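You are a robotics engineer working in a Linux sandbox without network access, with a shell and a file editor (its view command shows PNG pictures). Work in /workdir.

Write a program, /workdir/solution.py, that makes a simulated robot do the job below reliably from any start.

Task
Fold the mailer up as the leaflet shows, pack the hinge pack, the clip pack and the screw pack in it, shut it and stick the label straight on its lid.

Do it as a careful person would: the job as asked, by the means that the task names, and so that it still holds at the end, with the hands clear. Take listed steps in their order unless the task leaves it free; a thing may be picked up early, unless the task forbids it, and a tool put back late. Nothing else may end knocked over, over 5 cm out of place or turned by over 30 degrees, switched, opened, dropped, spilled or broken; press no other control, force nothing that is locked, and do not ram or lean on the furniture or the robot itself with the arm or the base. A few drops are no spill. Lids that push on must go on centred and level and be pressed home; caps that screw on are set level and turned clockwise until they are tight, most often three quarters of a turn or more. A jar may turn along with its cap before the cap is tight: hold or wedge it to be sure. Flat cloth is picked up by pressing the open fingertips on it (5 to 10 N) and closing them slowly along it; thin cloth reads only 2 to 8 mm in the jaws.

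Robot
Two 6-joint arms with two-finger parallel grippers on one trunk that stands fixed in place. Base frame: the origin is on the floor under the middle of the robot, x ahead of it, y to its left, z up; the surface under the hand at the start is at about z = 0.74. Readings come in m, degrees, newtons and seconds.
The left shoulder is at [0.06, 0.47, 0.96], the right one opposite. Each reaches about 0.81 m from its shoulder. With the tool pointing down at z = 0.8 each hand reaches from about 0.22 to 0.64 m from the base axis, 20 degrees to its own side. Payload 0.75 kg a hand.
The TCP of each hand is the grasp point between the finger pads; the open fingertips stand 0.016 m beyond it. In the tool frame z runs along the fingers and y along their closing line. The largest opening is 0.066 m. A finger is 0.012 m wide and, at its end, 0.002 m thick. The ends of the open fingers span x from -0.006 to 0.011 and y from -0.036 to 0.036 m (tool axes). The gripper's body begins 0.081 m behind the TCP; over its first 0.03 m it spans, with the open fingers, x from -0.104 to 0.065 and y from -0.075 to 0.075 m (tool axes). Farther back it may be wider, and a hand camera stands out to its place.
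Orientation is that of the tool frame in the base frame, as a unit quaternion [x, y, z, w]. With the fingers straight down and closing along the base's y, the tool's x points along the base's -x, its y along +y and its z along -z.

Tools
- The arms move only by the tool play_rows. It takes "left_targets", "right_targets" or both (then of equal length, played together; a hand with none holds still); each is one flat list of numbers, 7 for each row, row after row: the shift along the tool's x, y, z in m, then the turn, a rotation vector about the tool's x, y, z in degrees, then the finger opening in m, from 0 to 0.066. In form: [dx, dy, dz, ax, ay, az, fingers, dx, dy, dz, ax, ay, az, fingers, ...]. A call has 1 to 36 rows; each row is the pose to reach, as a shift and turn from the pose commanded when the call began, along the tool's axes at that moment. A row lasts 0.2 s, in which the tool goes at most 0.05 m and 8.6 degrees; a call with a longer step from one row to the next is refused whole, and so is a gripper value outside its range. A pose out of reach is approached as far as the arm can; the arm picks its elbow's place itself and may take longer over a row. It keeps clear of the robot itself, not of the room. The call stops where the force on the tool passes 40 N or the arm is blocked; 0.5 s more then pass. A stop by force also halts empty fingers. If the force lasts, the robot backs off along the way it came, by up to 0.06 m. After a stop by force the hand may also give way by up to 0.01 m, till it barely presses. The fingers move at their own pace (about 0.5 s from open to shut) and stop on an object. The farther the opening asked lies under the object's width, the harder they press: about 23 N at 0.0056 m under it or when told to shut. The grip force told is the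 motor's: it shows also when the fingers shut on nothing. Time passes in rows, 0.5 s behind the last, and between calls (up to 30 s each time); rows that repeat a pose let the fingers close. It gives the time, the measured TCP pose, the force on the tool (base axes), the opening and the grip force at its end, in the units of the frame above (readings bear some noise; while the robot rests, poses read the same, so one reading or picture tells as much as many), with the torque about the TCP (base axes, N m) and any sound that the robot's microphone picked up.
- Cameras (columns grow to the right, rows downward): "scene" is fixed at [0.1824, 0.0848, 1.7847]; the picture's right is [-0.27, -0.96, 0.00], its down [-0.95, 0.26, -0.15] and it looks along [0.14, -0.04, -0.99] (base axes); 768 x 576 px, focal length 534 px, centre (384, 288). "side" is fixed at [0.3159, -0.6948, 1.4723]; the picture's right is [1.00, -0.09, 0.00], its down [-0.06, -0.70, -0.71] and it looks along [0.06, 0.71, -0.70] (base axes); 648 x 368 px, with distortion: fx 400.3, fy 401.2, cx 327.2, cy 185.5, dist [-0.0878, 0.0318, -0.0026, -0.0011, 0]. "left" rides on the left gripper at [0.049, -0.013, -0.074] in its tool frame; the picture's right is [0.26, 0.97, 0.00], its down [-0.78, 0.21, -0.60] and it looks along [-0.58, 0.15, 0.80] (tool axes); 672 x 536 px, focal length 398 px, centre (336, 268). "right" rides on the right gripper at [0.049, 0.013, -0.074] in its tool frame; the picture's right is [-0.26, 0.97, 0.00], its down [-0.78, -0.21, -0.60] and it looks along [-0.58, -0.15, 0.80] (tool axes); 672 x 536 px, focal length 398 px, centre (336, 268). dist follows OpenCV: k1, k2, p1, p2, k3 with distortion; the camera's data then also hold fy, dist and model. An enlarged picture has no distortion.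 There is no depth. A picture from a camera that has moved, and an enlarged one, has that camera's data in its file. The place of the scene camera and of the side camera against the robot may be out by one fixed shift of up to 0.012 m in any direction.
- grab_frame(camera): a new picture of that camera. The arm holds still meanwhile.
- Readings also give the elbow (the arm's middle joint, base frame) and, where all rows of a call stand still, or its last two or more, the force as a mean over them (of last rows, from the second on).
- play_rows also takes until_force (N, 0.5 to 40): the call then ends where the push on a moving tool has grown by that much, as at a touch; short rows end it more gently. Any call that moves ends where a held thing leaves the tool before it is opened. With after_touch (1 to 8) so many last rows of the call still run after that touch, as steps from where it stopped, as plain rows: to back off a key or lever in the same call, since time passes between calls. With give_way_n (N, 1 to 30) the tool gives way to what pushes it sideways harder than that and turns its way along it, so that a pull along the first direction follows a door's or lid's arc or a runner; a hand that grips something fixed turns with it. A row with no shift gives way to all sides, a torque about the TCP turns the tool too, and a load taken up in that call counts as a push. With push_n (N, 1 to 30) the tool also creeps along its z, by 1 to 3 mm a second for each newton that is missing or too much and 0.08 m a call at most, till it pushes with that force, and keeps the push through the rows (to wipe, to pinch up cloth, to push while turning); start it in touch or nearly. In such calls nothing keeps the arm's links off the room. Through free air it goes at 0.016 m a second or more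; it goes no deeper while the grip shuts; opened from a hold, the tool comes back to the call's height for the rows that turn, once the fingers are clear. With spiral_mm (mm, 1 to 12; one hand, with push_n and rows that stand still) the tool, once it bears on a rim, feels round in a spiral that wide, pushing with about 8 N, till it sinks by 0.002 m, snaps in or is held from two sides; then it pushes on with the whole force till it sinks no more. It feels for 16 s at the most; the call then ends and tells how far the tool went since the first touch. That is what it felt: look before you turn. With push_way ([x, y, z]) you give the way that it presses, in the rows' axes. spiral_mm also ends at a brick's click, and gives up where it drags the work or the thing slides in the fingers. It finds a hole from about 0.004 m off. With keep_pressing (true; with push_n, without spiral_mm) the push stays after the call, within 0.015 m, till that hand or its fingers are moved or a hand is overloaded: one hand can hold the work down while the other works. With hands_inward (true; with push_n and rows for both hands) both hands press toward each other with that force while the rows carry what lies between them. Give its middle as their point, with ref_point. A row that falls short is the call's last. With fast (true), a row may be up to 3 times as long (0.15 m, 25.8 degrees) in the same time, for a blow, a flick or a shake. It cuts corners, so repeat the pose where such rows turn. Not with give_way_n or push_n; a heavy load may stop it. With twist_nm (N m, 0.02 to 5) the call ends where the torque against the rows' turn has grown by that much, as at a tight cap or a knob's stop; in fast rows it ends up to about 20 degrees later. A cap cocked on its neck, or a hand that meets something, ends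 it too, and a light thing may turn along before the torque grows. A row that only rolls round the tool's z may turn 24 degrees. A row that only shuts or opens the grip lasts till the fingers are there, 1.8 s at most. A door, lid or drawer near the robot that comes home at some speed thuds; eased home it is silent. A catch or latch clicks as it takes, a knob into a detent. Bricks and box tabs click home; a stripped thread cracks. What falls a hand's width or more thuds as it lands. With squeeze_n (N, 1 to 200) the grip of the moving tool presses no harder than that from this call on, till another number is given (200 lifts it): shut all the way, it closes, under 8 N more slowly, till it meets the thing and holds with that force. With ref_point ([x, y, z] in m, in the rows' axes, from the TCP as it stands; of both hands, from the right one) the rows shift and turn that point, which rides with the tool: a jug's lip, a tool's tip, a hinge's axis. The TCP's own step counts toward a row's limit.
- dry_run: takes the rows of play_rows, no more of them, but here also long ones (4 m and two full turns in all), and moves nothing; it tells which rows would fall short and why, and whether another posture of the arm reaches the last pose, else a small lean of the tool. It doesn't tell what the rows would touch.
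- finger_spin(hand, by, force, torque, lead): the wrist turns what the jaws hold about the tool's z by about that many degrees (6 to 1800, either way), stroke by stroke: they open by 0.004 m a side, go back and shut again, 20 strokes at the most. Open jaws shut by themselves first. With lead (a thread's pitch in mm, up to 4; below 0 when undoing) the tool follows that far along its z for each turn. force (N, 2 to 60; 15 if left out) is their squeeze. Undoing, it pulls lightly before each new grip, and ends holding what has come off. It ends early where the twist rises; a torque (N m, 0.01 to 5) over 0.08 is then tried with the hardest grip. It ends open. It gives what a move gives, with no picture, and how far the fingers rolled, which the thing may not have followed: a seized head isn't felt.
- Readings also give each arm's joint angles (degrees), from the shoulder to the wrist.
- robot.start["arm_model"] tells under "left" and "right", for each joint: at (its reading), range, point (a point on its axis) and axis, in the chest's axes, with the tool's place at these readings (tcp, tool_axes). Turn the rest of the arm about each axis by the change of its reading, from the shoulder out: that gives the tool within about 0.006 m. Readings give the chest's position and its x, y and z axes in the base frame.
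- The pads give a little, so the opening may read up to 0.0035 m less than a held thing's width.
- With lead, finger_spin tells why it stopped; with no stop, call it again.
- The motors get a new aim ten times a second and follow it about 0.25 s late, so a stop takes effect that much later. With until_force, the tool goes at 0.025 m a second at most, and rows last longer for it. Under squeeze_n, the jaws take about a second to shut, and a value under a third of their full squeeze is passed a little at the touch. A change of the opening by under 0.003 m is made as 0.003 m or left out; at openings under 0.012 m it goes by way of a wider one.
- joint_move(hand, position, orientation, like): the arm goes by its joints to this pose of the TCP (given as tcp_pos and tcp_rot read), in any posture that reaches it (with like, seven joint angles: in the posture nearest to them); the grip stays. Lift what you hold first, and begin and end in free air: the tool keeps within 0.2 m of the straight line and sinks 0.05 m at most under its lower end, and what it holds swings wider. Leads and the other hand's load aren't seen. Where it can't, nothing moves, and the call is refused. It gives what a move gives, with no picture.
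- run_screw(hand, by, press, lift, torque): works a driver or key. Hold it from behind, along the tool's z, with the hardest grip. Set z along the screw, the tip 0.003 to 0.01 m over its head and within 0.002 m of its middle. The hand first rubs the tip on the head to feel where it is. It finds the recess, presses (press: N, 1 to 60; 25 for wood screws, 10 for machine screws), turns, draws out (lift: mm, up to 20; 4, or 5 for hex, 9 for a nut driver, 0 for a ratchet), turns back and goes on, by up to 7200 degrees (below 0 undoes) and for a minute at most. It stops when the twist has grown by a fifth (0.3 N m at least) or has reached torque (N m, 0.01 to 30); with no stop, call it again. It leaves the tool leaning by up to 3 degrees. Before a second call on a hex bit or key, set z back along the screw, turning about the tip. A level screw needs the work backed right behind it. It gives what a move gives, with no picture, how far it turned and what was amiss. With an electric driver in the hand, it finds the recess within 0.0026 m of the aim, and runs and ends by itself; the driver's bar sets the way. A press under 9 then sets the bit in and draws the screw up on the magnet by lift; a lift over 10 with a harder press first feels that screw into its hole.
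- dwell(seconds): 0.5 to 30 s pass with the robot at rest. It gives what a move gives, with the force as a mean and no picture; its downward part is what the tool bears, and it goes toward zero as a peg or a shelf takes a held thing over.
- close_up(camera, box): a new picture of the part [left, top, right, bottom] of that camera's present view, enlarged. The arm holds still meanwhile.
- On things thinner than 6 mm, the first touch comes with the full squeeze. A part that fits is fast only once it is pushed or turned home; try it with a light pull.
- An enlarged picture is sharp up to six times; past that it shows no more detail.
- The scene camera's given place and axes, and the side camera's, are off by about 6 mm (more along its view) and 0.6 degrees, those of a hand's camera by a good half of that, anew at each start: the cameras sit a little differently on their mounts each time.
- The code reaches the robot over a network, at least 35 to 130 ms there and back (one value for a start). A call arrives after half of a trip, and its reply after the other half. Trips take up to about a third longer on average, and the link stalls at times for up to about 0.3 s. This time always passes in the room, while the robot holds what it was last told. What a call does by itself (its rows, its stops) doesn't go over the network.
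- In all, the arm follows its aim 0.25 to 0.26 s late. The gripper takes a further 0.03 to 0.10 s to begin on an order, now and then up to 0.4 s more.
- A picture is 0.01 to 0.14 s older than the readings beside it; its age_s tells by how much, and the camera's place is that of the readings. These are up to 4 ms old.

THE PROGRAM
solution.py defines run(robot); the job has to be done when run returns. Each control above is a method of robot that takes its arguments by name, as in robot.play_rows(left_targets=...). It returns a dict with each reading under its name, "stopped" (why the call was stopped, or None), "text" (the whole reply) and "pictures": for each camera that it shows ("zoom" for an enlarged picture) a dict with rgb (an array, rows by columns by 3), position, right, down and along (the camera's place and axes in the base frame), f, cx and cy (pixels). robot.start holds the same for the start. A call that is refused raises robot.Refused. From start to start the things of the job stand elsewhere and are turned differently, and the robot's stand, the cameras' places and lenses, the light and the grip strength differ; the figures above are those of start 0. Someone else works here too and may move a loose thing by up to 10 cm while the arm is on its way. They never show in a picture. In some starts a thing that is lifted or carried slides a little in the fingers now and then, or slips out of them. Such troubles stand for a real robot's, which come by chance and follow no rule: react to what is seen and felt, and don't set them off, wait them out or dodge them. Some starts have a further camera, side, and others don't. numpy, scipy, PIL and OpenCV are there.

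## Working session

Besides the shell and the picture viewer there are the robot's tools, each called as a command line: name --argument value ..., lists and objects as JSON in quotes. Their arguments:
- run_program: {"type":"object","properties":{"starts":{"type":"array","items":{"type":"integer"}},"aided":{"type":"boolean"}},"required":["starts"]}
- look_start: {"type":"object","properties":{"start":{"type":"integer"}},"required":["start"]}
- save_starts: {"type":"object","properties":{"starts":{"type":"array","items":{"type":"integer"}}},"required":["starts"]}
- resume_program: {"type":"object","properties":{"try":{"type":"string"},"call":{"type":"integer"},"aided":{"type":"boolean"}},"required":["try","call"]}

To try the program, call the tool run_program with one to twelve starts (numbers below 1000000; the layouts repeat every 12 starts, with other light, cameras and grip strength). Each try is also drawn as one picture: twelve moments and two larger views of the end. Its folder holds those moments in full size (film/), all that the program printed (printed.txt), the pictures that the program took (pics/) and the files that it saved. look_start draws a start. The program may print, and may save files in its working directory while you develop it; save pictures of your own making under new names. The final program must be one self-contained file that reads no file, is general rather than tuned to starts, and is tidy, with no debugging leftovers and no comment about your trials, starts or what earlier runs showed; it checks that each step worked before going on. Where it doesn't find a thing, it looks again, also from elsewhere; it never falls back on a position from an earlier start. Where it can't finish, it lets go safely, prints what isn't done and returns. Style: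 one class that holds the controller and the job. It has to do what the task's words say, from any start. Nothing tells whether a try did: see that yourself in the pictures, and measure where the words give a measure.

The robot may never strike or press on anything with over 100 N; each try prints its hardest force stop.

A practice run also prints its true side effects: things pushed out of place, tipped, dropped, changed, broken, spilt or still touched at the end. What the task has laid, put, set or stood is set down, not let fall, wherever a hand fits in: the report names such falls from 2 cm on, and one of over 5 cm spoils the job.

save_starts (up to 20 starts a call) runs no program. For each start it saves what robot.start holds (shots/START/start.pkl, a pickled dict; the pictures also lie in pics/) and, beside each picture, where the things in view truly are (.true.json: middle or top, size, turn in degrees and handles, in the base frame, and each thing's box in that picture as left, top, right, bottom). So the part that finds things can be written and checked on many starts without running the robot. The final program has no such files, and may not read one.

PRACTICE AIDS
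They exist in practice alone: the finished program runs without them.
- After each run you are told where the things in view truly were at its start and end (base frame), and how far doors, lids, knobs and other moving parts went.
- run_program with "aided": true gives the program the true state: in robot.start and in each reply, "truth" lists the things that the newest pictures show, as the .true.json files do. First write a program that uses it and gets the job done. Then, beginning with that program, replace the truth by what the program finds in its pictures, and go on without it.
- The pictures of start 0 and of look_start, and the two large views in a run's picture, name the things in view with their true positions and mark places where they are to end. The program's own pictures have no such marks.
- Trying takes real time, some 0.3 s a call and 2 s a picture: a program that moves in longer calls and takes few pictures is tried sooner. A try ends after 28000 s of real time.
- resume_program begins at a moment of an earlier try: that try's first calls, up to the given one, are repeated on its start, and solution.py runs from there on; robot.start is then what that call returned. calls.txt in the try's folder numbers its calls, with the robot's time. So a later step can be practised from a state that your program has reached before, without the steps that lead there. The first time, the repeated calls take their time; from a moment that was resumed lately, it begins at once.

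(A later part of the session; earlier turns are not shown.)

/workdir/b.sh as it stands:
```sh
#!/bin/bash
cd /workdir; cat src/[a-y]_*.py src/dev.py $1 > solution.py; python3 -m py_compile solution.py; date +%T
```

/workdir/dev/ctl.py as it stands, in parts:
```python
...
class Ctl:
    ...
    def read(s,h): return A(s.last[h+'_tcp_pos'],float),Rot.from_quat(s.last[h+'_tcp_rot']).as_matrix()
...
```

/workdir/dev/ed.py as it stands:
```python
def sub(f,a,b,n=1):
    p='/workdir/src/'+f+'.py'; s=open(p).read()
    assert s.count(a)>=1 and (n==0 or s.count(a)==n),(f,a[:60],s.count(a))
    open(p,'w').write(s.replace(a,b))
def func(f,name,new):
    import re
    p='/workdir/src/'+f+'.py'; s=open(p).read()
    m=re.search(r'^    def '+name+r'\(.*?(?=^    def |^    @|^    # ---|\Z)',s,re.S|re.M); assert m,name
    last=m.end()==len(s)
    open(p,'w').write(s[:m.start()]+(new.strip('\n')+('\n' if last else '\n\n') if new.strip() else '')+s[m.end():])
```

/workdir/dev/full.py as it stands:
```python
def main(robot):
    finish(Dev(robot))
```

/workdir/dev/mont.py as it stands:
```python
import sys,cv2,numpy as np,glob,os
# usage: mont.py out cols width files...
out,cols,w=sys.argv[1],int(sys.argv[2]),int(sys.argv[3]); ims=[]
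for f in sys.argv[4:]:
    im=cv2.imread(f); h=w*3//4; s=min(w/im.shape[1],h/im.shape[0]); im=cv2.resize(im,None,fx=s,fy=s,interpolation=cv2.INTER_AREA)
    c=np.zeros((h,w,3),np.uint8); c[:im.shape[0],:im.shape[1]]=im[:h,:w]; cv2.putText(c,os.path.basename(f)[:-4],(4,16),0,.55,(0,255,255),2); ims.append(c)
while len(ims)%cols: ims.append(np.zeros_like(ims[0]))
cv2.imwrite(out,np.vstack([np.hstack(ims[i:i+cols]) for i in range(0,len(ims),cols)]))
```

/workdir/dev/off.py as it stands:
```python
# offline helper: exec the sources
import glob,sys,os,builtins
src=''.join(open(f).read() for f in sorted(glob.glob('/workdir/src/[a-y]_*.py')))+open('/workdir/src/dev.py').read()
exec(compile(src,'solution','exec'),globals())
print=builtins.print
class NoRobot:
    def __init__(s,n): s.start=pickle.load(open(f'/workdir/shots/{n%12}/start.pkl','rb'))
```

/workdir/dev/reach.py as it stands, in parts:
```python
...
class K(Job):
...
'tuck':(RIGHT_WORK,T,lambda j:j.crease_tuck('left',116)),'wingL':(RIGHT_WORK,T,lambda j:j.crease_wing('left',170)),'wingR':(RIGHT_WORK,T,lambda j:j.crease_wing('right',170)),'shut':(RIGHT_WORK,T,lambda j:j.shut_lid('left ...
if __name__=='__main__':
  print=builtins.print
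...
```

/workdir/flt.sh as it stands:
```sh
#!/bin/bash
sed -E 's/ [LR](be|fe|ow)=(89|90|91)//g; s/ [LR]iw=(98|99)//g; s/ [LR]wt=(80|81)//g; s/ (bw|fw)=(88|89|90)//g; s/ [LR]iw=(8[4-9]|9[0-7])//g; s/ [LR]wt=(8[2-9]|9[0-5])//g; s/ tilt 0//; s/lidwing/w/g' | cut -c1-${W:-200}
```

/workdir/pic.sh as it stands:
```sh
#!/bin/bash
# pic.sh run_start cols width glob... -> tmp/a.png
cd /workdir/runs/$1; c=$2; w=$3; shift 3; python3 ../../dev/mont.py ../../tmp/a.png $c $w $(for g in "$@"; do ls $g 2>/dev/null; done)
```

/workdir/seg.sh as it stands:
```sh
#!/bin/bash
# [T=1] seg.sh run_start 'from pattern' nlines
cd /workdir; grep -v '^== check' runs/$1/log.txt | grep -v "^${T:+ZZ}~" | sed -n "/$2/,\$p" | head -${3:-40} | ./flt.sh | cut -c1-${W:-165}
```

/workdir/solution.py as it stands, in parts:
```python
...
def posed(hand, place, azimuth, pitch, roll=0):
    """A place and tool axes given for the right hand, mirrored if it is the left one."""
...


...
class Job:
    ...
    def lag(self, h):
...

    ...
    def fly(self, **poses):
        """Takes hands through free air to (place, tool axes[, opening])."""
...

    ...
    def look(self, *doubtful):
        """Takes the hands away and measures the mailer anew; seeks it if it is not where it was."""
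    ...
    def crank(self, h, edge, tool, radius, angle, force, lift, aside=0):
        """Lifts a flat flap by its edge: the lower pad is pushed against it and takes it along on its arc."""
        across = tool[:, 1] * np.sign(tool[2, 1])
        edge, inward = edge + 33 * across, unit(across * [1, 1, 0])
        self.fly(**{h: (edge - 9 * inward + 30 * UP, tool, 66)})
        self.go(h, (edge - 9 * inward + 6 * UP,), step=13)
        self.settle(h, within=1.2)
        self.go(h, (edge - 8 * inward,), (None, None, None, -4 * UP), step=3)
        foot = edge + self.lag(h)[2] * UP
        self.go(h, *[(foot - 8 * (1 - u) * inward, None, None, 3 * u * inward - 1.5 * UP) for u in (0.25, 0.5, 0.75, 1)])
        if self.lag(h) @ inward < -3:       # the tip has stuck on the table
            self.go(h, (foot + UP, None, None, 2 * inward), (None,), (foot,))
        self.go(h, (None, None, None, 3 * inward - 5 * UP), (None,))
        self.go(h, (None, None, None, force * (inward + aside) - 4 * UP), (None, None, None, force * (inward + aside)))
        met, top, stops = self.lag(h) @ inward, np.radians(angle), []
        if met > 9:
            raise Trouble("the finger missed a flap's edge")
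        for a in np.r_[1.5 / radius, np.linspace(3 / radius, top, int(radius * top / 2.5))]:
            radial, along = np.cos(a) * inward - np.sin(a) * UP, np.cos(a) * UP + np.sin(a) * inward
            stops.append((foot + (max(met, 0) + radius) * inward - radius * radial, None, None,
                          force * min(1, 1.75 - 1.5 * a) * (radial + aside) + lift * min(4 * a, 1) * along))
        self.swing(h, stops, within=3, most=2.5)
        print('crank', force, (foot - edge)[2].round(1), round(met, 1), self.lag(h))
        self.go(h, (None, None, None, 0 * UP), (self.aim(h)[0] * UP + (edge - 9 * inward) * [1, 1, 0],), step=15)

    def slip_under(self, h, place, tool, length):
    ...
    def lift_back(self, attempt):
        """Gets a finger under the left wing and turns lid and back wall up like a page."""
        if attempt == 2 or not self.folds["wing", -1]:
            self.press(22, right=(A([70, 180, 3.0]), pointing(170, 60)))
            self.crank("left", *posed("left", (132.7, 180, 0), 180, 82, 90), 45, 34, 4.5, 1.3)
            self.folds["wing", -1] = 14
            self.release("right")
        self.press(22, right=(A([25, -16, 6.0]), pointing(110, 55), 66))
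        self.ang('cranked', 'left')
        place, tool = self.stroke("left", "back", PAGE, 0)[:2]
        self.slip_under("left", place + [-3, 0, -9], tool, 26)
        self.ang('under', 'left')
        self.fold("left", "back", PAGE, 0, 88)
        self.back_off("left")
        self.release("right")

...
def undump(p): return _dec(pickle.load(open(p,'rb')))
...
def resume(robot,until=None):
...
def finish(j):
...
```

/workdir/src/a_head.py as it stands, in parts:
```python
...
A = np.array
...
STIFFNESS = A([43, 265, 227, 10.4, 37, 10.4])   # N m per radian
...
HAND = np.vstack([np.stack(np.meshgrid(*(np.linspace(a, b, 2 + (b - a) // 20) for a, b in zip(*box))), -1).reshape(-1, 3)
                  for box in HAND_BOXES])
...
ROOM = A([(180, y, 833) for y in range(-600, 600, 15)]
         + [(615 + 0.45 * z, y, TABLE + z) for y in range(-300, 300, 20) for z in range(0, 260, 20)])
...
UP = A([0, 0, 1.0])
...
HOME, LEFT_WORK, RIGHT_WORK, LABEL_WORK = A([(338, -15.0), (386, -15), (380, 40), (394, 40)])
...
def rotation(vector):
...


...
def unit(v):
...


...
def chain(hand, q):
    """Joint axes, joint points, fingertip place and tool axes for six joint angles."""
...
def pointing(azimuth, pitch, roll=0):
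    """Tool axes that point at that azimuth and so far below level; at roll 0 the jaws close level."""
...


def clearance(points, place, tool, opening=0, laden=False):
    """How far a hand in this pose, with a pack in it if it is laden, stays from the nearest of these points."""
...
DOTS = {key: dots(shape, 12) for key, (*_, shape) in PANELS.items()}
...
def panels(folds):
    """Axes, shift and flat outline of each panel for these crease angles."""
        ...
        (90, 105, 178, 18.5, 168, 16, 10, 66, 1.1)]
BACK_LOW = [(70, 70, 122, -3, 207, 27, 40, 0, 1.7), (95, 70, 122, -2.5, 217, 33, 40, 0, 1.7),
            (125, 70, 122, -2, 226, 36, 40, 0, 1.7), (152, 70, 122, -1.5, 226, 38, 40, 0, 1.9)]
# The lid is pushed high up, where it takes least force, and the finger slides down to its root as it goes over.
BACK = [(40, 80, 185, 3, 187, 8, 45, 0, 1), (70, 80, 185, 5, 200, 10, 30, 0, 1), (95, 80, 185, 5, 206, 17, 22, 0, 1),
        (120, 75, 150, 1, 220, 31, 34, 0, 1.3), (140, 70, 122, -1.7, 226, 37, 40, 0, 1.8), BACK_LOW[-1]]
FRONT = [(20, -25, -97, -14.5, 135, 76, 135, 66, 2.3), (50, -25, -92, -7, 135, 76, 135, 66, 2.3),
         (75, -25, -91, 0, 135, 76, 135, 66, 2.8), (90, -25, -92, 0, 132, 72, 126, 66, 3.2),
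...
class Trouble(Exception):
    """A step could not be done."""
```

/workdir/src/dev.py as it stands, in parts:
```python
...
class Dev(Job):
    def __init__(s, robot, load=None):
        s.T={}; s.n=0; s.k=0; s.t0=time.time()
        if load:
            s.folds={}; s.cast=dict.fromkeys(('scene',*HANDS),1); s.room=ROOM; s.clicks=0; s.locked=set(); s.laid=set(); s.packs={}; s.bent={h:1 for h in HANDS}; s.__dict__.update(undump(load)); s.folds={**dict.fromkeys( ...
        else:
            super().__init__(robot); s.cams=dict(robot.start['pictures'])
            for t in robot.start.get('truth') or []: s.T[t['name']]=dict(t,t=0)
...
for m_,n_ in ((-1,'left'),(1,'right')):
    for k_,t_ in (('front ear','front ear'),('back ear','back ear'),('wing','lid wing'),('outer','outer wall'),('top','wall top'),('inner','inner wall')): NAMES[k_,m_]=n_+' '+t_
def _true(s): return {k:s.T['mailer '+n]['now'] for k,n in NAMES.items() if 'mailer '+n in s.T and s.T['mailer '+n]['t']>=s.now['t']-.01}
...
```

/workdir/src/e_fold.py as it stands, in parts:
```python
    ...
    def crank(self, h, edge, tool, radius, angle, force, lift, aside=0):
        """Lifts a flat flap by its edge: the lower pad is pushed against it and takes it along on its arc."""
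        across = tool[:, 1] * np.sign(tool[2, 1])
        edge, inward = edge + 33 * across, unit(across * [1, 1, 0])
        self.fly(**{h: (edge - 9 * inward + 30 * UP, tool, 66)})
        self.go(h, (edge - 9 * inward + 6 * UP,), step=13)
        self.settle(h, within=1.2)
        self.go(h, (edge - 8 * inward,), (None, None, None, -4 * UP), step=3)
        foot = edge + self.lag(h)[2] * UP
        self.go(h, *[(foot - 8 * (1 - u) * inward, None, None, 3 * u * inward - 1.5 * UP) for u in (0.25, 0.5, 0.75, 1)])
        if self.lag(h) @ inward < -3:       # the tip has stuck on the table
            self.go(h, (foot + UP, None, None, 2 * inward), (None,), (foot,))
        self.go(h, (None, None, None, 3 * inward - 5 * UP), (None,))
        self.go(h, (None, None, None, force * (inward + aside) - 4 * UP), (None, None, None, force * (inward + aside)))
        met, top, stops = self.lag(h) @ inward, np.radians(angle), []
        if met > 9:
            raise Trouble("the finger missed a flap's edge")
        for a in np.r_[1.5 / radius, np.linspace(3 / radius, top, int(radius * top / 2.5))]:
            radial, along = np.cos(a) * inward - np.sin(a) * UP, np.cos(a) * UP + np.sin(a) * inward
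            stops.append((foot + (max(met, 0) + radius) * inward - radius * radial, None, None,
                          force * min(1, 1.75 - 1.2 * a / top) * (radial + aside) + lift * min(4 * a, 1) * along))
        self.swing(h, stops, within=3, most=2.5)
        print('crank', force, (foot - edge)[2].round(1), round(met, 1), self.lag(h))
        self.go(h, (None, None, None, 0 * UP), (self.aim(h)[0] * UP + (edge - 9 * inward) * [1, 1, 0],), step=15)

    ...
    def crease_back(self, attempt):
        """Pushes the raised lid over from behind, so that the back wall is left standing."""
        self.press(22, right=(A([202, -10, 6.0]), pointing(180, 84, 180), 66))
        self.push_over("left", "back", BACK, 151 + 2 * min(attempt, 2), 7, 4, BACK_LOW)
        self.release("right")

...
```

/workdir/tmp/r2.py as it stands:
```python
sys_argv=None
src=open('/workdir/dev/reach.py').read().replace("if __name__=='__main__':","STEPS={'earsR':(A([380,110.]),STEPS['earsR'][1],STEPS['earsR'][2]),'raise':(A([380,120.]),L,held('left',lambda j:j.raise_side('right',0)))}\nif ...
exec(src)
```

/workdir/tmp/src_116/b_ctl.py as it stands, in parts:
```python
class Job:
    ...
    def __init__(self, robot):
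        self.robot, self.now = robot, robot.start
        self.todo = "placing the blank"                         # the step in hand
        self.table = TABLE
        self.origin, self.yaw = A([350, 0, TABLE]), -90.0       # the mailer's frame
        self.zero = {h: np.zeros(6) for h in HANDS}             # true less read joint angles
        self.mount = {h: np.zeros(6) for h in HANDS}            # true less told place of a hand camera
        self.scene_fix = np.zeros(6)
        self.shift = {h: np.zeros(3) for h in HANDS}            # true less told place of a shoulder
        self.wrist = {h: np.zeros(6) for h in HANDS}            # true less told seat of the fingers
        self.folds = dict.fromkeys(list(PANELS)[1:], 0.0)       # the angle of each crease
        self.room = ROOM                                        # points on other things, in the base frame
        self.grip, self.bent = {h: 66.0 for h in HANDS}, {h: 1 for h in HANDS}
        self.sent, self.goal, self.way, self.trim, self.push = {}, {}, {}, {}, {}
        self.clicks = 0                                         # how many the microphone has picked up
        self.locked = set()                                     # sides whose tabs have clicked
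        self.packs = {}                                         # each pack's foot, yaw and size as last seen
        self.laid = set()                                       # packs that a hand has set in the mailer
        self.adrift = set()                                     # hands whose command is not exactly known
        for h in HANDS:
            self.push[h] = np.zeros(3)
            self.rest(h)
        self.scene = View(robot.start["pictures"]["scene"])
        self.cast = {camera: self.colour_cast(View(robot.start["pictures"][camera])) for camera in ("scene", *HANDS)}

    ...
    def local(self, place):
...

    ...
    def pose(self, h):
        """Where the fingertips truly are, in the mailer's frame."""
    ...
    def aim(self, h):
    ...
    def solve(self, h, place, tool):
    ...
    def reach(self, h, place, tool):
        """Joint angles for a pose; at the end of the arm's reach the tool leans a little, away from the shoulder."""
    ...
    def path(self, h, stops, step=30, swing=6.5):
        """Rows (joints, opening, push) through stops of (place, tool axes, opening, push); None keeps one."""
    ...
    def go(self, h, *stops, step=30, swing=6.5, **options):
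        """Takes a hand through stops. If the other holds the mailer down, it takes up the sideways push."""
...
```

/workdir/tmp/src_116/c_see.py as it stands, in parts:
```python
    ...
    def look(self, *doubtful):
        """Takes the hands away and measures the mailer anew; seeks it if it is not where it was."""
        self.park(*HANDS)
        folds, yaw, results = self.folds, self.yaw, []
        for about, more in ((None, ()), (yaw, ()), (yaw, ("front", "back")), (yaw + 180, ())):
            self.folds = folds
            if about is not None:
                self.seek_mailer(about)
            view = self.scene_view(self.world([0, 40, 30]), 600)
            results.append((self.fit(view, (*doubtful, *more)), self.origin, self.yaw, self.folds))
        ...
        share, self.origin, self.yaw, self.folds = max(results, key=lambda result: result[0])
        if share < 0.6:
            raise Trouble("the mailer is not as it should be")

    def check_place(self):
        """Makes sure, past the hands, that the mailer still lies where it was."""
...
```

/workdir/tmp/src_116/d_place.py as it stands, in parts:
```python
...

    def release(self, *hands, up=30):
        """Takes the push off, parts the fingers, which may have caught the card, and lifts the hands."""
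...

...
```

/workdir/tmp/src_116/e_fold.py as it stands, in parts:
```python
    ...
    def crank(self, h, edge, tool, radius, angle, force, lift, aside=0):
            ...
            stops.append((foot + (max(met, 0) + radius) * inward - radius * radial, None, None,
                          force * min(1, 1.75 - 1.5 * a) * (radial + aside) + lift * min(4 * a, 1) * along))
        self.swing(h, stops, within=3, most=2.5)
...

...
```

```bash
cd /workdir; T=1 W=170 ./seg.sh 121_start84 'resume' 70 | grep -v 'F=\[0. 0. 0.\] op=[0-9]*$'; echo; W=150 ./seg.sh 122_start85 'resume' 30
```

```text
resume (0.0999999999999659, '/workdir/runs/116_start84/ck_the_back_wall0.pkl', 'the_back_wall0')
===== the back wall 0 233 314.3
~ 237 t=321.6 r p=[203.5 -11.5   3.6] e=[ 1.5 -1.5 -2.4] F=[  0.   0. -22.] op=66
~ 239 t=325.0 l p=[-79.7 156.2  82.7] e=[ 0.3 -0.5 -0.3] F=[0. 0. 0.] op=0 | r p=[203.4 -11.6   3.7] e=[ 1.4 -1.6 -2.3] F=[  0.   0. -22.] op=66
~ 240 t=331.4 l p=[-77.1   8.6  48.3] e=[-7.1 12.6 11.2] F=[ 0.  -0.9 -1.7] op=0 | r p=[204.  -12.    3.7] e=[ 2.  -2.  -2.3] F=[  0.    0.7 -22. ] op=66
  more 16.3 3.0
~ 241 t=332.4 l p=[-77.5   6.   48.8] e=[-7.5 10.  11.7] F=[ 0.  -2.6 -4.2] op=0 | r p=[203.9 -11.8   3.6] e=[ 1.9 -1.8 -2.4] F=[  0.    2.1 -22. ] op=66
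  more 15.3 5.0
~ 242 t=333.4 l p=[-79.4   3.4  47. ] e=[-9.4  7.4  9.9] F=[ 0.  -3.7 -5.8] op=0 | r p=[203.8 -11.8   3.6] e=[ 1.8 -1.8 -2.4] F=[  0.    2.9 -22. ] op=66
held t=343.0 l p=[-79.2   1.7  47. ] err=[-9.2  5.8  9.9] rot=[ 2.8  1.4 -1.7] op=0.0
  #1  box [ -1. -67.   2.] 15  bw=68 Lw=13 lid=7 Rfe=-23
~ 246 t=346.1 l p=[-71.1  71.7  66. ] e=[-1.1  0.5 -1.4] F=[0. 0. 0.] op=0 | r p=[204.1 -11.6   3.6] e=[ 2.1 -1.6 -2.4] F=[  0.  -0. -22.] op=66
~ 247 t=347.4 l p=[-124.8  103.8  102. ] e=[-2.2  1.4  0.5] F=[0. 0. 0.] op=0 | r p=[204.1 -11.6   3.6] e=[ 2.1 -1.6 -2.4] F=[  0.  -0. -22.] op=66
  #2 look box [  6. -43.   2.] 11  Lw=13 Rfe=-23
     fit 0.118 [364.1  -9.5] -83.2 front=84 back=65
  #3 look box [  3. -34.   2.] 7  Lw=13 Rfe=-23
     fit 0.213 [354.5 -11.8] -79.1 front=82 back=60
  #4 look box [  3. -34.   2.] 7  Lw=13 Rfe=-23
     fit 0.227 [354.7 -11.7] -78.9 front=56 back=60
  #5 look box [22. 73.  2.] 158  Lw=13 Rfe=-23
     fit 0.153 [392.5   8.9] 130.0 front=91 back=69
NOT DONE the back wall the mailer is not as it should be
  #6 end box [  3. -34.   2.] 7  Lw=13 Rfe=-23

resume (1.0, '/workdir/runs/116_start85/ck_raising_the_lid0.pkl', 'raising_the_lid0')
  more 5.1 0.9
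  more -12.1 -1.2
  more -13.6 -1.5
crank 4.5 0.2 1.9 [ 6.09 -2.13  9.31]
  #1 cranked box [-4.  2.  2.] 1  Lw=23
wing 22.7
  #2 flat box [-5.  1.  2.] 2  
  #3 after box [-4. -0.  2.] 2  Lw=8
wing 8.4
  #4 after box [-4. -0.  2.] 2  Lw=8
wing 8.4
```

```bash
cd /workdir && ls runs/121_start84/*.png; ./pic.sh 121_start84 2 760 's001_*' ; for r in runs/11[346]_start* runs/108_start*; do echo -n "$(basename $r): "; awk '/^===== the back wall 0/{f=1} f&&/^~.* r p=.*-22/&&!g{g=1; sub(/.*r p=/,""); h=$0} /^===== the left ears 0/{f=0} /^===== the back wall 1/{f=0} f&&/fit /&&!l{l=$3$4" "$5} END{print h, l}' $r/log.txt; done | sed 's/F=.*op=/ /' | awk '{printf "%-95s%s", $0, NR%2?"":"\n"}'
```

```text
runs/121_start84/film.png
runs/121_start84/s001__scene.png
runs/121_start84/s001__side.png
runs/121_start84/s002_back.png
runs/121_start84/s003_back.png
runs/121_start84/s004_back_front_back.png
runs/121_start84/s005_back.png
runs/121_start84/s006_end_scene.png
113_start56: [205.6 -10.    2.2] e=[ 3.6  0.  -3.8]  66 [385.8-14.9] -88.0                     113_start59: [203.5 -11.5   2.4] e=[ 1.5 -1.5 -3.6]  66 [385.5-14.5] -88.5                     
113_start60: [204.7 -12.    2.9] e=[ 2.7 -2.  -3.1]  66 [383.-16.7] -85.3                      113_start61: [203.4  -9.8   2.9] e=[ 1.4  0.2 -3.1]  66 [386.4-15.3] -89.8                     
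113_start62: [202.4 -11.1   3.7] e=[ 0.4 -1.1 -2.3]  65 [372.8-14.9] -86.2                     113_start63: [203.7 -10.3   2.8] e=[ 1.7 -0.3 -3.2]  66 [385.2-14.7] -88.1                     
113_start64: [203.2 -13.1   1.7] e=[ 1.2 -3.1 -4.3]  66 [387.2-15.8] -88.2                     113_start65: [202.8  -9.5   3.7] e=[ 0.8  0.5 -2.3]  66 [379.6-17.5] -86.3                     
113_start66: [205.  -12.3   2.7] e=[ 3.  -2.3 -3.3]  66 [384.9-15.5] -87.6                     113_start67: [203.8 -12.3   3.5] e=[ 1.8 -2.3 -2.5]  66 [383.7-13.4] -88.1                     
113_start69: [204.4 -11.8   2.7] e=[ 2.4 -1.8 -3.3]  66 [382.-15.4] -88.9                      113_start70: [203.6 -11.1   1.8] e=[ 1.6 -1.1 -4.2]  66 [384.9-18.7] -87.5                     
114_start71: [202.4 -12.    3.4] e=[ 0.4 -2.  -2.6]  66 [385.6-14. ]                           114_start72: [202.4 -11.8   2.8] e=[ 0.4 -1.8 -3.2]  66 [384.5-13.1] -85.4                     
114_start73: [202.9 -10.3   3.5] e=[ 0.9 -0.3 -2.5]  66 [380.6-16.2] -88.1                     114_start74: [203.8 -12.    3.2] e=[ 1.8 -2.  -2.8]  66 [393.1-13.4] -88.4                     
114_start75: [204.2 -12.1   2.3] e=[ 2.2 -2.1 -3.7]  66 [386.6-16.6] -87.7                     114_start76: [204.4  -9.6   2.1] e=[ 2.4  0.4 -3.9]  66 [375.4-11.5] -86.5                     
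114_start77: [202.6 -10.3   2.6] e=[ 0.6 -0.3 -3.4]  66 [387.9-14.5] -88.2                     114_start78: [204.1 -11.5   3.4] e=[ 2.1 -1.5 -2.6]  66 [385.1-16.6] -87.8                     
114_start79: [203.6 -12.2   3.3] e=[ 1.6 -2.2 -2.7]  66 [387.1-14.6] -88.5                     114_start80: [204.1 -12.3   1.3] e=[ 2.1 -2.3 -4.7]  66 [386.1-19.2] -89.1                     
114_start81: [203.9 -12.    2.9] e=[ 1.9 -2.  -3.1]  66 [383.6-14.6] -89.5                     114_start82: [204.8 -13.    2. ] e=[ 2.8 -3.  -4. ]  66 [384.8-16.4] -87.2                     
116_start83: [203.3 -10.    3. ] e=[ 1.3  0.  -3. ]  66 [386.2-14.1] -87.6                     116_start84: [203.  -11.8   4.1] e=[ 1.  -1.8 -1.9]  65 [367.6-9.1] -76.1                      
116_start85: [202.8  -9.5   2.8] e=[ 0.8  0.5 -3.2]  66 [377.4-14. ]                           116_start86: [202.  -11.1   3. ] e=[-0.  -1.1 -3. ]  66 [382.1-16.4] -87.7                     
116_start87: [205.5 -10.5   2.8] e=[ 3.5 -0.5 -3.2]  66 [386.-18.9] -88.0                      116_start88: [203.2 -11.4   3.3] e=[ 1.2 -1.4 -2.7]  66 [377.5-13.6] -87.3                     
116_start89: [204.3 -12.7   1.9] e=[ 2.3 -2.7 -4.1]  66 [387.-18.6] -88.8                      116_start90: [203.5 -11.7   3.9] e=[ 1.5 -1.7 -2.1]  66 [381.4-15.9] -86.2                     
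116_start91: [203.4 -11.9   2.8] e=[ 1.4 -1.9 -3.2]  66 [384.-16.4] -88.8                      116_start92: [203.8  -9.7   2.7] e=[ 1.8  0.3 -3.3]  65 [375.1-7.8] -77.9                      
116_start93: [203.2 -11.4   3.5] e=[ 1.2 -1.4 -2.5]  66 [392.4-13. ]                           116_start94: [202.4 -11.4   3. ] e=[ 0.4 -1.4 -3. ]  66 [382.6-15.3] -87.2                     
108_start48: [203.4 -10.    3.2] e=[ 1.4  0.  -2.8]  65 [360.7-13.4] -81.4                     108_start49: [203.6 -10.8   1.7] e=[ 1.6 -0.8 -4.3]  66 [384.8-15.2] -90.4                     
108_start50: [204.  -12.2   2. ] e=[ 2.  -2.2 -4. ]  66 [380.1-18.5] -87.5                     108_start51: [203.2 -11.1   2.1] e=[ 1.2 -1.1 -3.9]  66 [383.8-13.8] -88.3                     
108_start52: [204.1 -12.    1.5] e=[ 2.1 -2.  -4.5]  66 [383.2-12.3] -88.7                     108_start53: [204.4 -10.    2.4] e=[ 2.4 -0.  -3.6]  66 [380.8-16.8] -87.7                     
108_start54: [203.   -9.5   3.7] e=[ 1.   0.5 -2.3]  66 [375.1-16.2] -86.9                     108_start55: [202.4 -10.1   3. ] e=[ 0.4 -0.1 -3. ]  66 [376.2-13.7] -88.1                     
108_start56: [206.9 -12.2   1.6] e=[ 4.9 -2.2 -4.4]  66 [384.-15.4] -88.6                      108_start57: [202.9 -11.8   2.7] e=[ 0.9 -1.8 -3.3]  66 [379.9-13. ]                           
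108_start58: [205.3 -10.    2.6] e=[ 3.3  0.  -3.4]  66 [380.7-16.5] -89.7                     108_start59:                                                                                   
```

View /workdir/tmp/a.png

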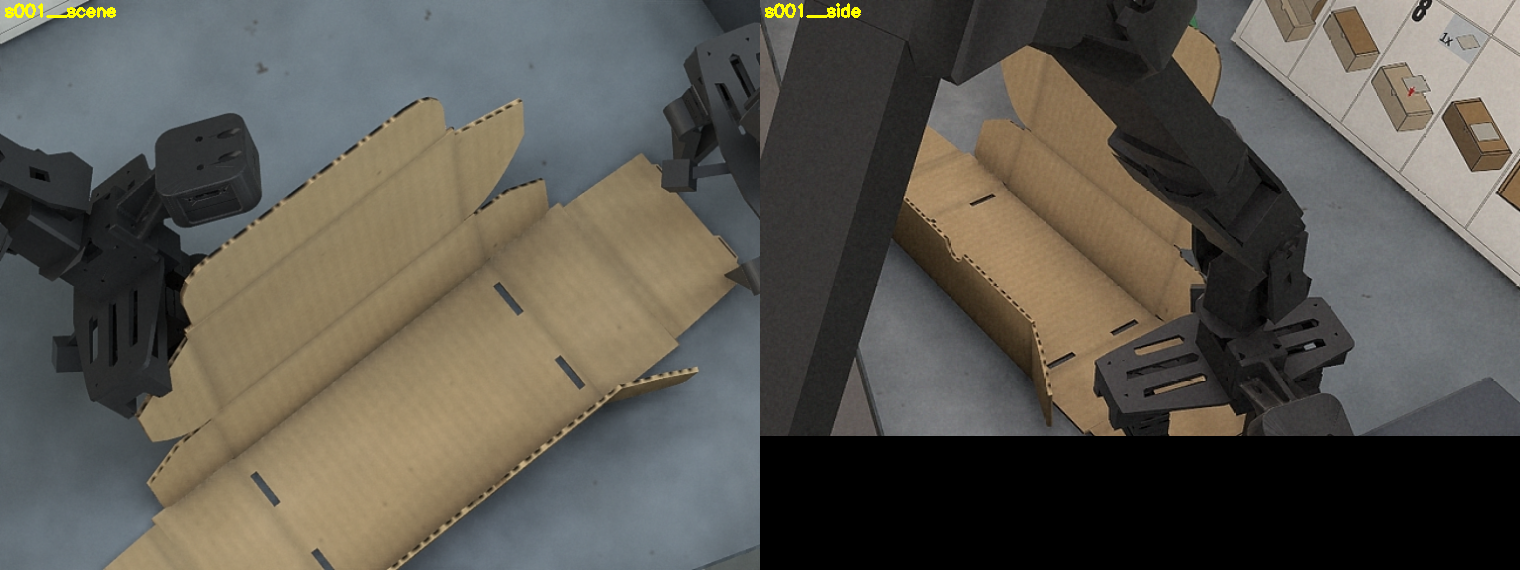

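```bash
cd /workdir && ./b.sh dev/full.py >/dev/null; cat > dev/lev.py <<'E'
exec(open('/workdir/dev/reach.py').read().split("if __name__")[0])
print=builtins.print
j=K(LEFT_WORK,-90,{'front':91,('front ear',1):-23,('front ear',-1):-23})
def sweep():
    P=[]
    for a in range(40,156,4):
        f={**j.folds,'back':a,'lid':5,('back ear',1):-max(0,a-140)*4}
        P+= [DOTS[k]@ax[:,:2].T+sh+1.5*ax[:,2] for k,(ax,sh,_) in panels(f).items()]
    P=np.vstack(P); return P[P[:,2]>8]
S=sweep()
feeder=j.local(A([(x,y,740+z) for x in range(380,600,10) for y in range(-400,-269,10) for z in (20,50,75)]))
room=j.local(ROOM)
def rep(p,az,pitch,roll):
    tool=pointing(az,pitch,roll); q=j.solve('right',A(p,float),tool)
    if q is None: return print(p,az,pitch,roll,'no')
    ax,pt,tip,T=chain('right',q); J=np.c_[np.cross(ax,tip-pt)/1000,ax].T
    C=J@np.diag(1/STIFFNESS)@J.T; Cr=C[3:,3:]-C[3:,:3]@np.linalg.inv(C[:3,:3])@C[:3,3:]
    d=unit(np.cross(T[:,1],UP))
    print(p,az,pitch,roll,'q',q.round(),'level deg/Nm',np.degrees(d@Cr@d).round(1),'tors',np.degrees(UP@Cr@UP).round(1),'clear card %.0f feeder %.0f room %.0f'%tuple(clearance(X,A(p,float),tool,66) for X in (S,feeder,room)),'low',(A(p)+HAND[HAND[:,2]<-60]@tool.T)[:,2].min().round())
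rep((202,-10,3),180,84,180)
for x,y in ((180,-10),(175,0),(180,10)):
  for az in (125,135,150):
    for pitch in (45,52,60): rep((x,y,3),az,pitch,0)
E
python3 dev/lev.py
```

```text
(202, -10, 3) 180 84 180 q [ 36.  30. 111.   8.  36. 119.] level deg/Nm 0.9 tors 10.0 clear card 14 feeder 13 room 120 low 65.0
(180, -10, 3) 125 45 0 no
(180, -10, 3) 125 52 0 q [  44.   28.  134. -164.   20.  172.] level deg/Nm 2.6 tors 6.4 clear card 0 feeder 0 room 68 low 28.0
(180, -10, 3) 125 60 0 q [  43.   26.  129. -140.    6.  147.] level deg/Nm 2.5 tors 8.2 clear card 0 feeder 0 room 87 low 42.0
(180, -10, 3) 135 45 0 no
(180, -10, 3) 135 52 0 q [  39.   27.  134.  169.   20. -174.] level deg/Nm 2.6 tors 6.5 clear card 6 feeder 0 room 77 low 28.0
(180, -10, 3) 135 60 0 q [  40.   26.  129.  152.    6. -156.] level deg/Nm 2.4 tors 8.2 clear card 0 feeder 0 room 86 low 42.0
(180, -10, 3) 150 45 0 q [  31.   31.  135.  141.   33. -167.] level deg/Nm 3.1 tors 4.7 clear card 21 feeder 0 room 81 low 16.0
(180, -10, 3) 150 52 0 q [  33.   28.  132.  131.   22. -155.] level deg/Nm 2.8 tors 6.2 clear card 19 feeder 0 room 84 low 28.0
(180, -10, 3) 150 60 0 q [  35.   27.  127.   98.   12. -120.] level deg/Nm 3.0 tors 7.9 clear card 12 feeder 0 room 91 low 42.0
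(175, 0, 3) 125 45 0 no
(175, 0, 3) 125 52 0 q [  43.   28.  131. -164.   18.  171.] level deg/Nm 2.7 tors 6.6 clear card 0 feeder 0 room 76 low 28.0
(175, 0, 3) 125 60 0 q [  43.   27.  126. -132.    5.  139.] level deg/Nm 2.8 tors 8.3 clear card 0 feeder 0 room 98 low 42.0
(175, 0, 3) 135 45 0 no
(175, 0, 3) 135 52 0 q [  39.   28.  132.  168.   18. -173.] level deg/Nm 2.7 tors 6.6 clear card 2 feeder 0 room 87 low 28.0
(175, 0, 3) 135 60 0 q [  39.   27.  127.  141.    5. -146.] level deg/Nm 2.7 tors 8.3 clear card 0 feeder 0 room 96 low 42.0
(175, 0, 3) 150 45 0 q [  31.   31.  132.  139.   32. -165.] level deg/Nm 3.2 tors 4.8 clear card 20 feeder 0 room 90 low 16.0
(175, 0, 3) 150 52 0 q [  33.   29.  129.  128.   21. -152.] level deg/Nm 2.9 tors 6.3 clear card 15 feeder 0 room 94 low 28.0
(175, 0, 3) 150 60 0 q [  35.   28.  125.   91.   12. -113.] level deg/Nm 3.2 tors 7.9 clear card 7 feeder 0 room 101 low 42.0
(180, 10, 3) 125 45 0 no
(180, 10, 3) 125 52 0 q [  41.   29.  131. -167.   17.  173.] level deg/Nm 2.7 tors 6.6 clear card 0 feeder 0 room 85 low 28.0
(180, 10, 3) 125 60 0 q [  41.   28.  126. -136.    4.  141.] level deg/Nm 2.8 tors 8.3 clear card 0 feeder 0 room 107 low 42.0
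(180, 10, 3) 135 45 0 no
(180, 10, 3) 135 52 0 q [  37.   29.  130.  163.   18. -170.] level deg/Nm 2.7 tors 6.6 clear card 5 feeder 0 room 96 low 28.0
(180, 10, 3) 135 60 0 q [  37.   28.  125.  127.    5. -133.] level deg/Nm 2.9 tors 8.3 clear card 2 feeder 0 room 106 low 42.0
(180, 10, 3) 150 45 0 q [  29.   32.  131.  135.   31. -163.] level deg/Nm 3.2 tors 4.8 clear card 25 feeder 0 room 100 low 16.0
(180, 10, 3) 150 52 0 q [  31.   30.  128.  123.   21. -149.] level deg/Nm 3.0 tors 6.2 clear card 20 feeder 0 room 104 low 28.0
(180, 10, 3) 150 60 0 q [  33.   28.  124.   86.   13. -110.] level deg/Nm 3.2 tors 7.9 clear card 7 feeder 0 room 111 low 42.0
```

```bash
cd /workdir && python3 - <<'E'
import sys; sys.path.insert(0,'dev')
from ed import *
s=open('tmp/src_116/a_head.py').read()
a=s[s.index('BACK = [(40'):s.index('FRONT = [(20')]
t=open('src/a_head.py').read()
t=t[:t.index('BACK_LOW = [(70')]+a+t[t.index('FRONT = [(20'):]
open('src/a_head.py','w').write(t)
import shutil; shutil.copy('tmp/src_116/e_fold.py','src/e_fold.py')
sub('e_fold','min(1, 1.75 - 1.5 * a)','min(1, 1.75 - 1.2 * a / top)')
sub('d_place','''    def release(self, *hands, up=30):''','''    def level(self, h):
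        """Rocks a hand that presses with open jaws, and leaves it at the tilt at which both fingers bear."""
        tool, heights = self.aim(h)[1], []
        axis = unit(np.cross(tool[:, 1], UP))
        for angle in (3.5, -3.5):
            self.go(h, (None, rotation(angle * axis) @ tool), (None,))
            heights.append(self.pose(h)[0][2])
        tilt = np.degrees((heights[1] - heights[0]) / self.grip[h])
        print('level', round(tilt, 2))
        self.go(h, (None, rotation(np.clip(tilt, -3.5, 3.5) * axis) @ tool))

    def release(self, *hands, up=30):''')
sub('e_fold','''pointing(180, 84, 180), 66))
''','''pointing(180, 84, 180), 66))
        self.level("right")
''')
sub('c_see','''        for about, more in ((None, ()), (yaw, ()), (yaw, ("front", "back")), (yaw + 180, ())):
            self.folds = folds
''','''        for about, self.folds, more in ((None, folds, ()), (yaw, folds, ()), (yaw, folds, ("front", "back")),
                                        (yaw, self.seen, ("front", "back")), (yaw + 180, folds, ())):
''')
sub('c_see','''        if share < 0.6:
            raise Trouble("the mailer is not as it should be")
''','''        if share < 0.6:
            raise Trouble("the mailer is not as it should be")
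        self.seen = dict(self.folds)
''')
sub('b_ctl','''        self.room = ROOM    ''','''        self.seen = dict(self.folds)                            # these angles at the last look
        self.room = ROOM    ''')
sub('dev',"s.robot=robot; s.k=0;","s.seen=dict(s.folds); s.robot=robot; s.k=0;")
E
diff -r tmp/src_116 src | grep -c '^[<>]'; cat dev/off.py; grep -n "def scene_view" -A16 src/c_cal.py
```

```text
24
# offline helper: exec the sources
import glob,sys,os,builtins
src=''.join(open(f).read() for f in sorted(glob.glob('/workdir/src/[a-y]_*.py')))+open('/workdir/src/dev.py').read()
exec(compile(src,'solution','exec'),globals())
print=builtins.print
class NoRobot:
    def __init__(s,n): s.start=pickle.load(open(f'/workdir/shots/{n%12}/start.pkl','rb'))
2:    def scene_view(self, middle=None, width=None):
3-        """A picture of the scene camera; with a middle (base frame), enlarged to that width there."""
4-        if middle is None:
5-            view = View(self.call("grab_frame", camera="scene")["pictures"]["scene"], self.cast["scene"])
6-        else:
7-            size = A(self.scene.rgb.shape[1::-1])
8-            half = size / 2 * min(1, width * self.scene.f / norm(middle - self.scene.place) / size[0])
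9-            at = np.clip(self.scene.pixel(middle), half, size - half)
10-            box = [int(v) for v in (*(at - half), *(at + half))]
11-            view = View(self.call("close_up", camera="scene", box=box)["pictures"]["zoom"], self.cast["scene"])
12-        view.told = view.place, view.axes
13-        view.place, view.axes = view.place + self.scene_fix[:3], rotation(self.scene_fix[3:]) @ view.axes
14-        return view
15-
16-    def hand_view(self, h):
17-        view = View(self.call("grab_frame", camera=h)["pictures"][h], self.cast[h])
18-        place, tool = self.reading(h)
```

```bash
cd /workdir && python3 - <<'E'
import sys; sys.path.insert(0,'dev')
from ed import *
sub('e_fold','''        """Lifts a flat flap by its edge: the lower pad is pushed against it and takes it along on its arc."""''',
'''        """Lifts a flat flap by its edge: the lower pad is pushed against it and takes it along on its arc.

        Tells how much higher than planned the pad got."""''')
sub('e_fold','''        self.go(h, (None, None, None, 0 * UP), (self.aim(h)[0] * UP + (edge - 9 * inward) * [1, 1, 0],), step=15)
''','''        beyond = self.lag(h)[2]
        self.go(h, (None, None, None, 0 * UP), (self.aim(h)[0] * UP + (edge - 9 * inward) * [1, 1, 0],), step=15)
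        return beyond
''')
sub('e_fold','''            self.crank("left", *posed("left", (132.7, 180, 0), 180, 82, 90), 45, 34, 4.5, 1.3)
            self.folds["wing", -1] = 14
            self.release("right")
''','''            beyond = self.crank("left", *posed("left", (132.7, 180, 0), 180, 82, 90), 45, 34, 4.5, 1.3)
            self.folds["wing", -1] = 14
            self.release("right")
            if beyond > 5.5:        # a wing that keeps too much of its fold would be in the side wall's way
                place, tool = posed("left", (120, 175, 6), 180, 80)
                self.fly(left=(place + 45 * UP, tool, 0))
                self.go("left", (place + 18 * UP,), (place, None, None, -2 * UP), *[(None,)] * 20, step=6)
                self.ang('flattened')
                self.release("left")
''')
E
cat > dev/t4.py <<'E'
exec(open('/workdir/dev/off.py').read())
class O(Dev):
    def park(s,*a): pass
    def scene_view(s,*a): return G['view']
    def hidden(s,v): return G['hid']
    fit=Job.fit
G=undump('/workdir/runs/121_start84/g003_back.pkl')
j=O(None,load='/workdir/runs/116_start84/ck_the_back_wall0.pkl'); j.folds.update({'back':90.6,('back ear',1):-20,('back ear',-1):-20})
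j.look('back'); print(j.origin,j.yaw,j.folds['back'],j.folds['front'],G['true'])
E
cd tmp && python3 ../dev/t4.py; cd ..; cat > dev/t3.py <<'E'
def main(robot):
    j=resume(robot)
    j.until=j.skip[:-1].replace('_',' ')
    finish(j)
E
./b.sh dev/t3.py; sed -i 's/1.75 - 1.2 \* a \/ top/1.75 - 1.5 * a/' solution.py
```

```text
[329.62 -18.59 739.36] -71.30305315666092 48.733165879881575 90.89169106058881 {('back ear', -1): 0.0, ('wing', -1): 12.9, ('outer', -1): 0.1, ('top', -1): -0.0, ('inner', -1): -0.0, ('front ear', 1): -22.9, ('outer', 1): 0.0, ('top', 1): -0.0, ('inner', 1): 0.0}
23:19:09
```

resume_program --try "116_start84" --call 233 --aided true

```text
start 84: the program ran to its end; ended at 632 s after 189 calls; force stops 0; side effects: none; picture: runs/123_start84/film.png
truly, at the start (base frame, m): mailer middle [0.317, 0.055, 0.741], turned -78.0 degrees; hinge pack middle [0.272, 0.342, 0.748], turned -142.0 degrees; mailer inside top [0.321, 0.055, 0.743], turned -78.0 degrees; clip pack middle [0.572, 0.273, 0.748], turned -105.0 degrees; screw pack middle [0.392, 0.306, 0.748], turned 17.0 degrees; label middle [0.461, -0.352, 0.815], turned -79.0 degrees; mailer right front ear middle [0.263, -0.078, 0.741], turned to -0.0 degrees (shut 90.0, open 0.0); mailer front wall middle [0.238, 0.038, 0.741], turned to 0.0 degrees (shut 90.0, open 0.0); mailer right outer wall middle [0.343, -0.069, 0.741], turned to -0.0 degrees (shut 90.0, open 0.0); mailer right wall top middle [0.35, -0.099, 0.741], turned to 0.0 degrees (shut 90.0, open 0.0); mailer left back ear middle [0.371, 0.187, 0.741], turned to 0.0 degrees (shut 90.0, open 0.0); mailer left lid wing middle [0.454, 0.193, 0.741], turned to 0.0 degrees (shut 90.0, open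 0.0); mailer left inner wall middle [0.278, 0.238, 0.741], turned to 0.0 degrees (shut 90.0, open 0.0); mailer right inner wall middle [0.356, -0.129, 0.741], turned to 0.0 degrees (shut 90.0, open 0.0); mailer left wall top middle [0.284, 0.208, 0.741], turned to 0.0 degrees (shut 90.0, open 0.0); mailer right back ear middle [0.42, -0.045, 0.741], turned to 0.0 degrees (shut 90.0, open 0.0)
truly, at the end (base frame, m): mailer middle [0.368, -0.019, 0.741], turned -85.0 degrees; hinge pack middle [0.272, 0.342, 0.748], turned -142.0 degrees; mailer inside top [0.372, -0.019, 0.743], turned -85.0 degrees; clip pack middle [0.572, 0.273, 0.748], turned -105.0 degrees; screw pack middle [0.392, 0.332, 0.748], turned 17.0 degrees; label middle [0.461, -0.352, 0.815], turned -79.0 degrees; label feeder middle [0.501, -0.344, 0.777], turned -79.0 degrees; mailer right inner wall middle [0.385, -0.206, 0.742], turned to -0.0 degrees (shut 90.0, open 0.0); mailer right front ear middle [0.313, -0.142, 0.767], turned to -22.8 degrees (shut 90.0, open 0.0); mailer left inner wall middle [0.351, 0.167, 0.742], turned to -0.0 degrees (shut 90.0, open 0.0); mailer right lid wing middle [0.431, -0.121, 0.85], turned to 0.1 degrees (shut 90.0, open 0.0); mailer right wall top middle [0.382, -0.176, 0.742], turned to -0.0 degrees (shut 90.0, open 0.0); mailer left lid wing middle [0.408, 0.091, 0.85], turned to 8.7 degrees (shut 90.0, open 0.0); mailer left wall top middle [0.354, 0.137, 0.742], turned to 0.1 degrees (shut 90.0, open 0.0); mailer right outer wall middle [0.379, -0.145, 0.742], turned to 0.0 degrees (shut 90.0, open 0.0); mailer left front ear middle [0.305, 0.093, 0.768], turned to 9.7 degrees (shut 90.0, open 0.0)
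truly, parts that move: mailer right front ear turns from 90 (shut) to 0 (open) degrees: -0 at the start, -22.9 to -0 on the way, -22.8 at the end; mailer front wall turns from 90 (shut) to 0 (open) degrees: 0 at the start, 0 to 90.2 on the way, 84.4 at the end; mailer right outer wall turns from 90 (shut) to 0 (open) degrees: -0 at the start, -0 to 0.5 on the way, 0 at the end; mailer right wall top turns from 90 (shut) to 0 (open) degrees: 0 at the start, -0.1 to 0 on the way, -0 at the end; mailer left back ear turns from 90 (shut) to 0 (open) degrees: 0 at the start, -46.2 to 0 on the way, -22.3 at the end; mailer left lid wing turns from 90 (shut) to 0 (open) degrees: 0 at the start, 0 to 13.1 on the way, 8.7 at the end; mailer left inner wall turns from 90 (shut) to 0 (open) degrees: 0 at the start, 0 to 0 on the way, -0 at the end; mailer right inner wall turns from 90 (shut) to 0 (open) degrees: 0 at the start, 0 to 0.1 on the way, -0 at the end
```

resume_program --try "116_start85" --call 154 --aided true

```text
start 85: the program ran to its end; ended at 264 s after 55 calls; force stops 0; side effects: none; picture: runs/124_start85/film.png
truly, at the start (base frame, m): mailer middle [0.378, -0.066, 0.741], turned -108.0 degrees; hinge pack middle [0.285, 0.295, 0.748], turned 98.0 degrees; mailer inside top [0.382, -0.067, 0.743], turned -108.0 degrees; clip pack middle [0.409, 0.444, 0.748], turned 17.0 degrees; screw pack middle [0.445, 0.286, 0.748], turned 161.0 degrees; label middle [0.438, -0.335, 0.815], turned -117.0 degrees; mailer front wall middle [0.301, -0.041, 0.741], turned to 0.0 degrees (shut 90.0, open 0.0); mailer right outer wall middle [0.339, -0.186, 0.741], turned to -0.0 degrees (shut 90.0, open 0.0); mailer right front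 ear middle [0.265, -0.154, 0.741], turned to -0.0 degrees (shut 90.0, open 0.0); mailer back wall middle [0.456, -0.092, 0.741], turned to -0.0 degrees (shut 90.0, open 0.0); mailer left inner wall middle [0.436, 0.112, 0.741], turned to 0.0 degrees (shut 90.0, open 0.0); mailer right wall top middle [0.33, -0.215, 0.741], turned to 0.0 degrees (shut 90.0, open 0.0); mailer left front ear middle [0.339, 0.071, 0.741], turned to -0.0 degrees (shut 90.0, open 0.0); mailer right back ear middle [0.418, -0.204, 0.741], turned to 0.0 degrees (shut 90.0, open 0.0); mailer left wall top middle [0.427, 0.083, 0.741], turned to 0.0 degrees (shut 90.0, open 0.0); mailer left outer wall middle [0.417, 0.054, 0.741], turned to -0.0 degrees (shut 90.0, open 0.0)
truly, at the end (base frame, m): mailer middle [0.348, -0.009, 0.741], turned -92.0 degrees; hinge pack middle [0.285, 0.295, 0.748], turned 98.0 degrees; mailer inside top [0.352, -0.009, 0.743], turned -92.0 degrees; clip pack middle [0.409, 0.444, 0.748], turned 17.0 degrees; screw pack middle [0.48, 0.297, 0.748], turned 161.0 degrees; label middle [0.438, -0.335, 0.815], turned -117.0 degrees; label feeder middle [0.474, -0.354, 0.777], turned -117.0 degrees; mailer right inner wall middle [0.341, -0.196, 0.742], turned to -0.0 degrees (shut 90.0, open 0.0); mailer right wall top middle [0.342, -0.166, 0.742], turned to -0.0 degrees (shut 90.0, open 0.0); mailer left inner wall middle [0.356, 0.178, 0.742], turned to -0.0 degrees (shut 90.0, open 0.0); mailer left wall top middle [0.355, 0.147, 0.742], turned to -0.0 degrees (shut 90.0, open 0.0); mailer right outer wall middle [0.344, -0.135, 0.742], turned to 0.0 degrees (shut 90.0, open 0.0); mailer right lid wing middle [0.472, -0.121, 0.821], turned to 0.1 degrees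 (shut 90.0, open 0.0); mailer right back ear middle [0.416, -0.13, 0.761], turned to 0.1 degrees (shut 90.0, open 0.0); mailer right front ear middle [0.264, -0.125, 0.742], turned to 0.0 degrees (shut 90.0, open 0.0); mailer left outer wall middle [0.353, 0.117, 0.742], turned to 0.0 degrees (shut 90.0, open 0.0)
truly, parts that move: mailer front wall turns from 90 (shut) to 0 (open) degrees: 0 at the start, 0 to 0 on the way, 0 at the end; mailer right outer wall turns from 90 (shut) to 0 (open) degrees: -0 at the start, -0 to -0 on the way, 0 at the end; mailer right front ear turns from 90 (shut) to 0 (open) degrees: -0 at the start, -0 to -0 on the way, 0 at the end; mailer back wall turns from 90 (shut) to 0 (open) degrees: -0 at the start, -0 to 90.3 on the way, 46.8 at the end; mailer left inner wall turns from 90 (shut) to 0 (open) degrees: 0 at the start, 0 to 0 on the way, -0 at the end; mailer right wall top turns from 90 (shut) to 0 (open) degrees: 0 at the start, 0 to 0 on the way, -0 at the end; mailer left front ear turns from 90 (shut) to 0 (open) degrees: -0 at the start, -0 to -0 on the way, 0 at the end; mailer right back ear turns from 90 (shut) to 0 (open) degrees: 0 at the start, 0 to 0.1 on the way, 0.1 at the end
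```

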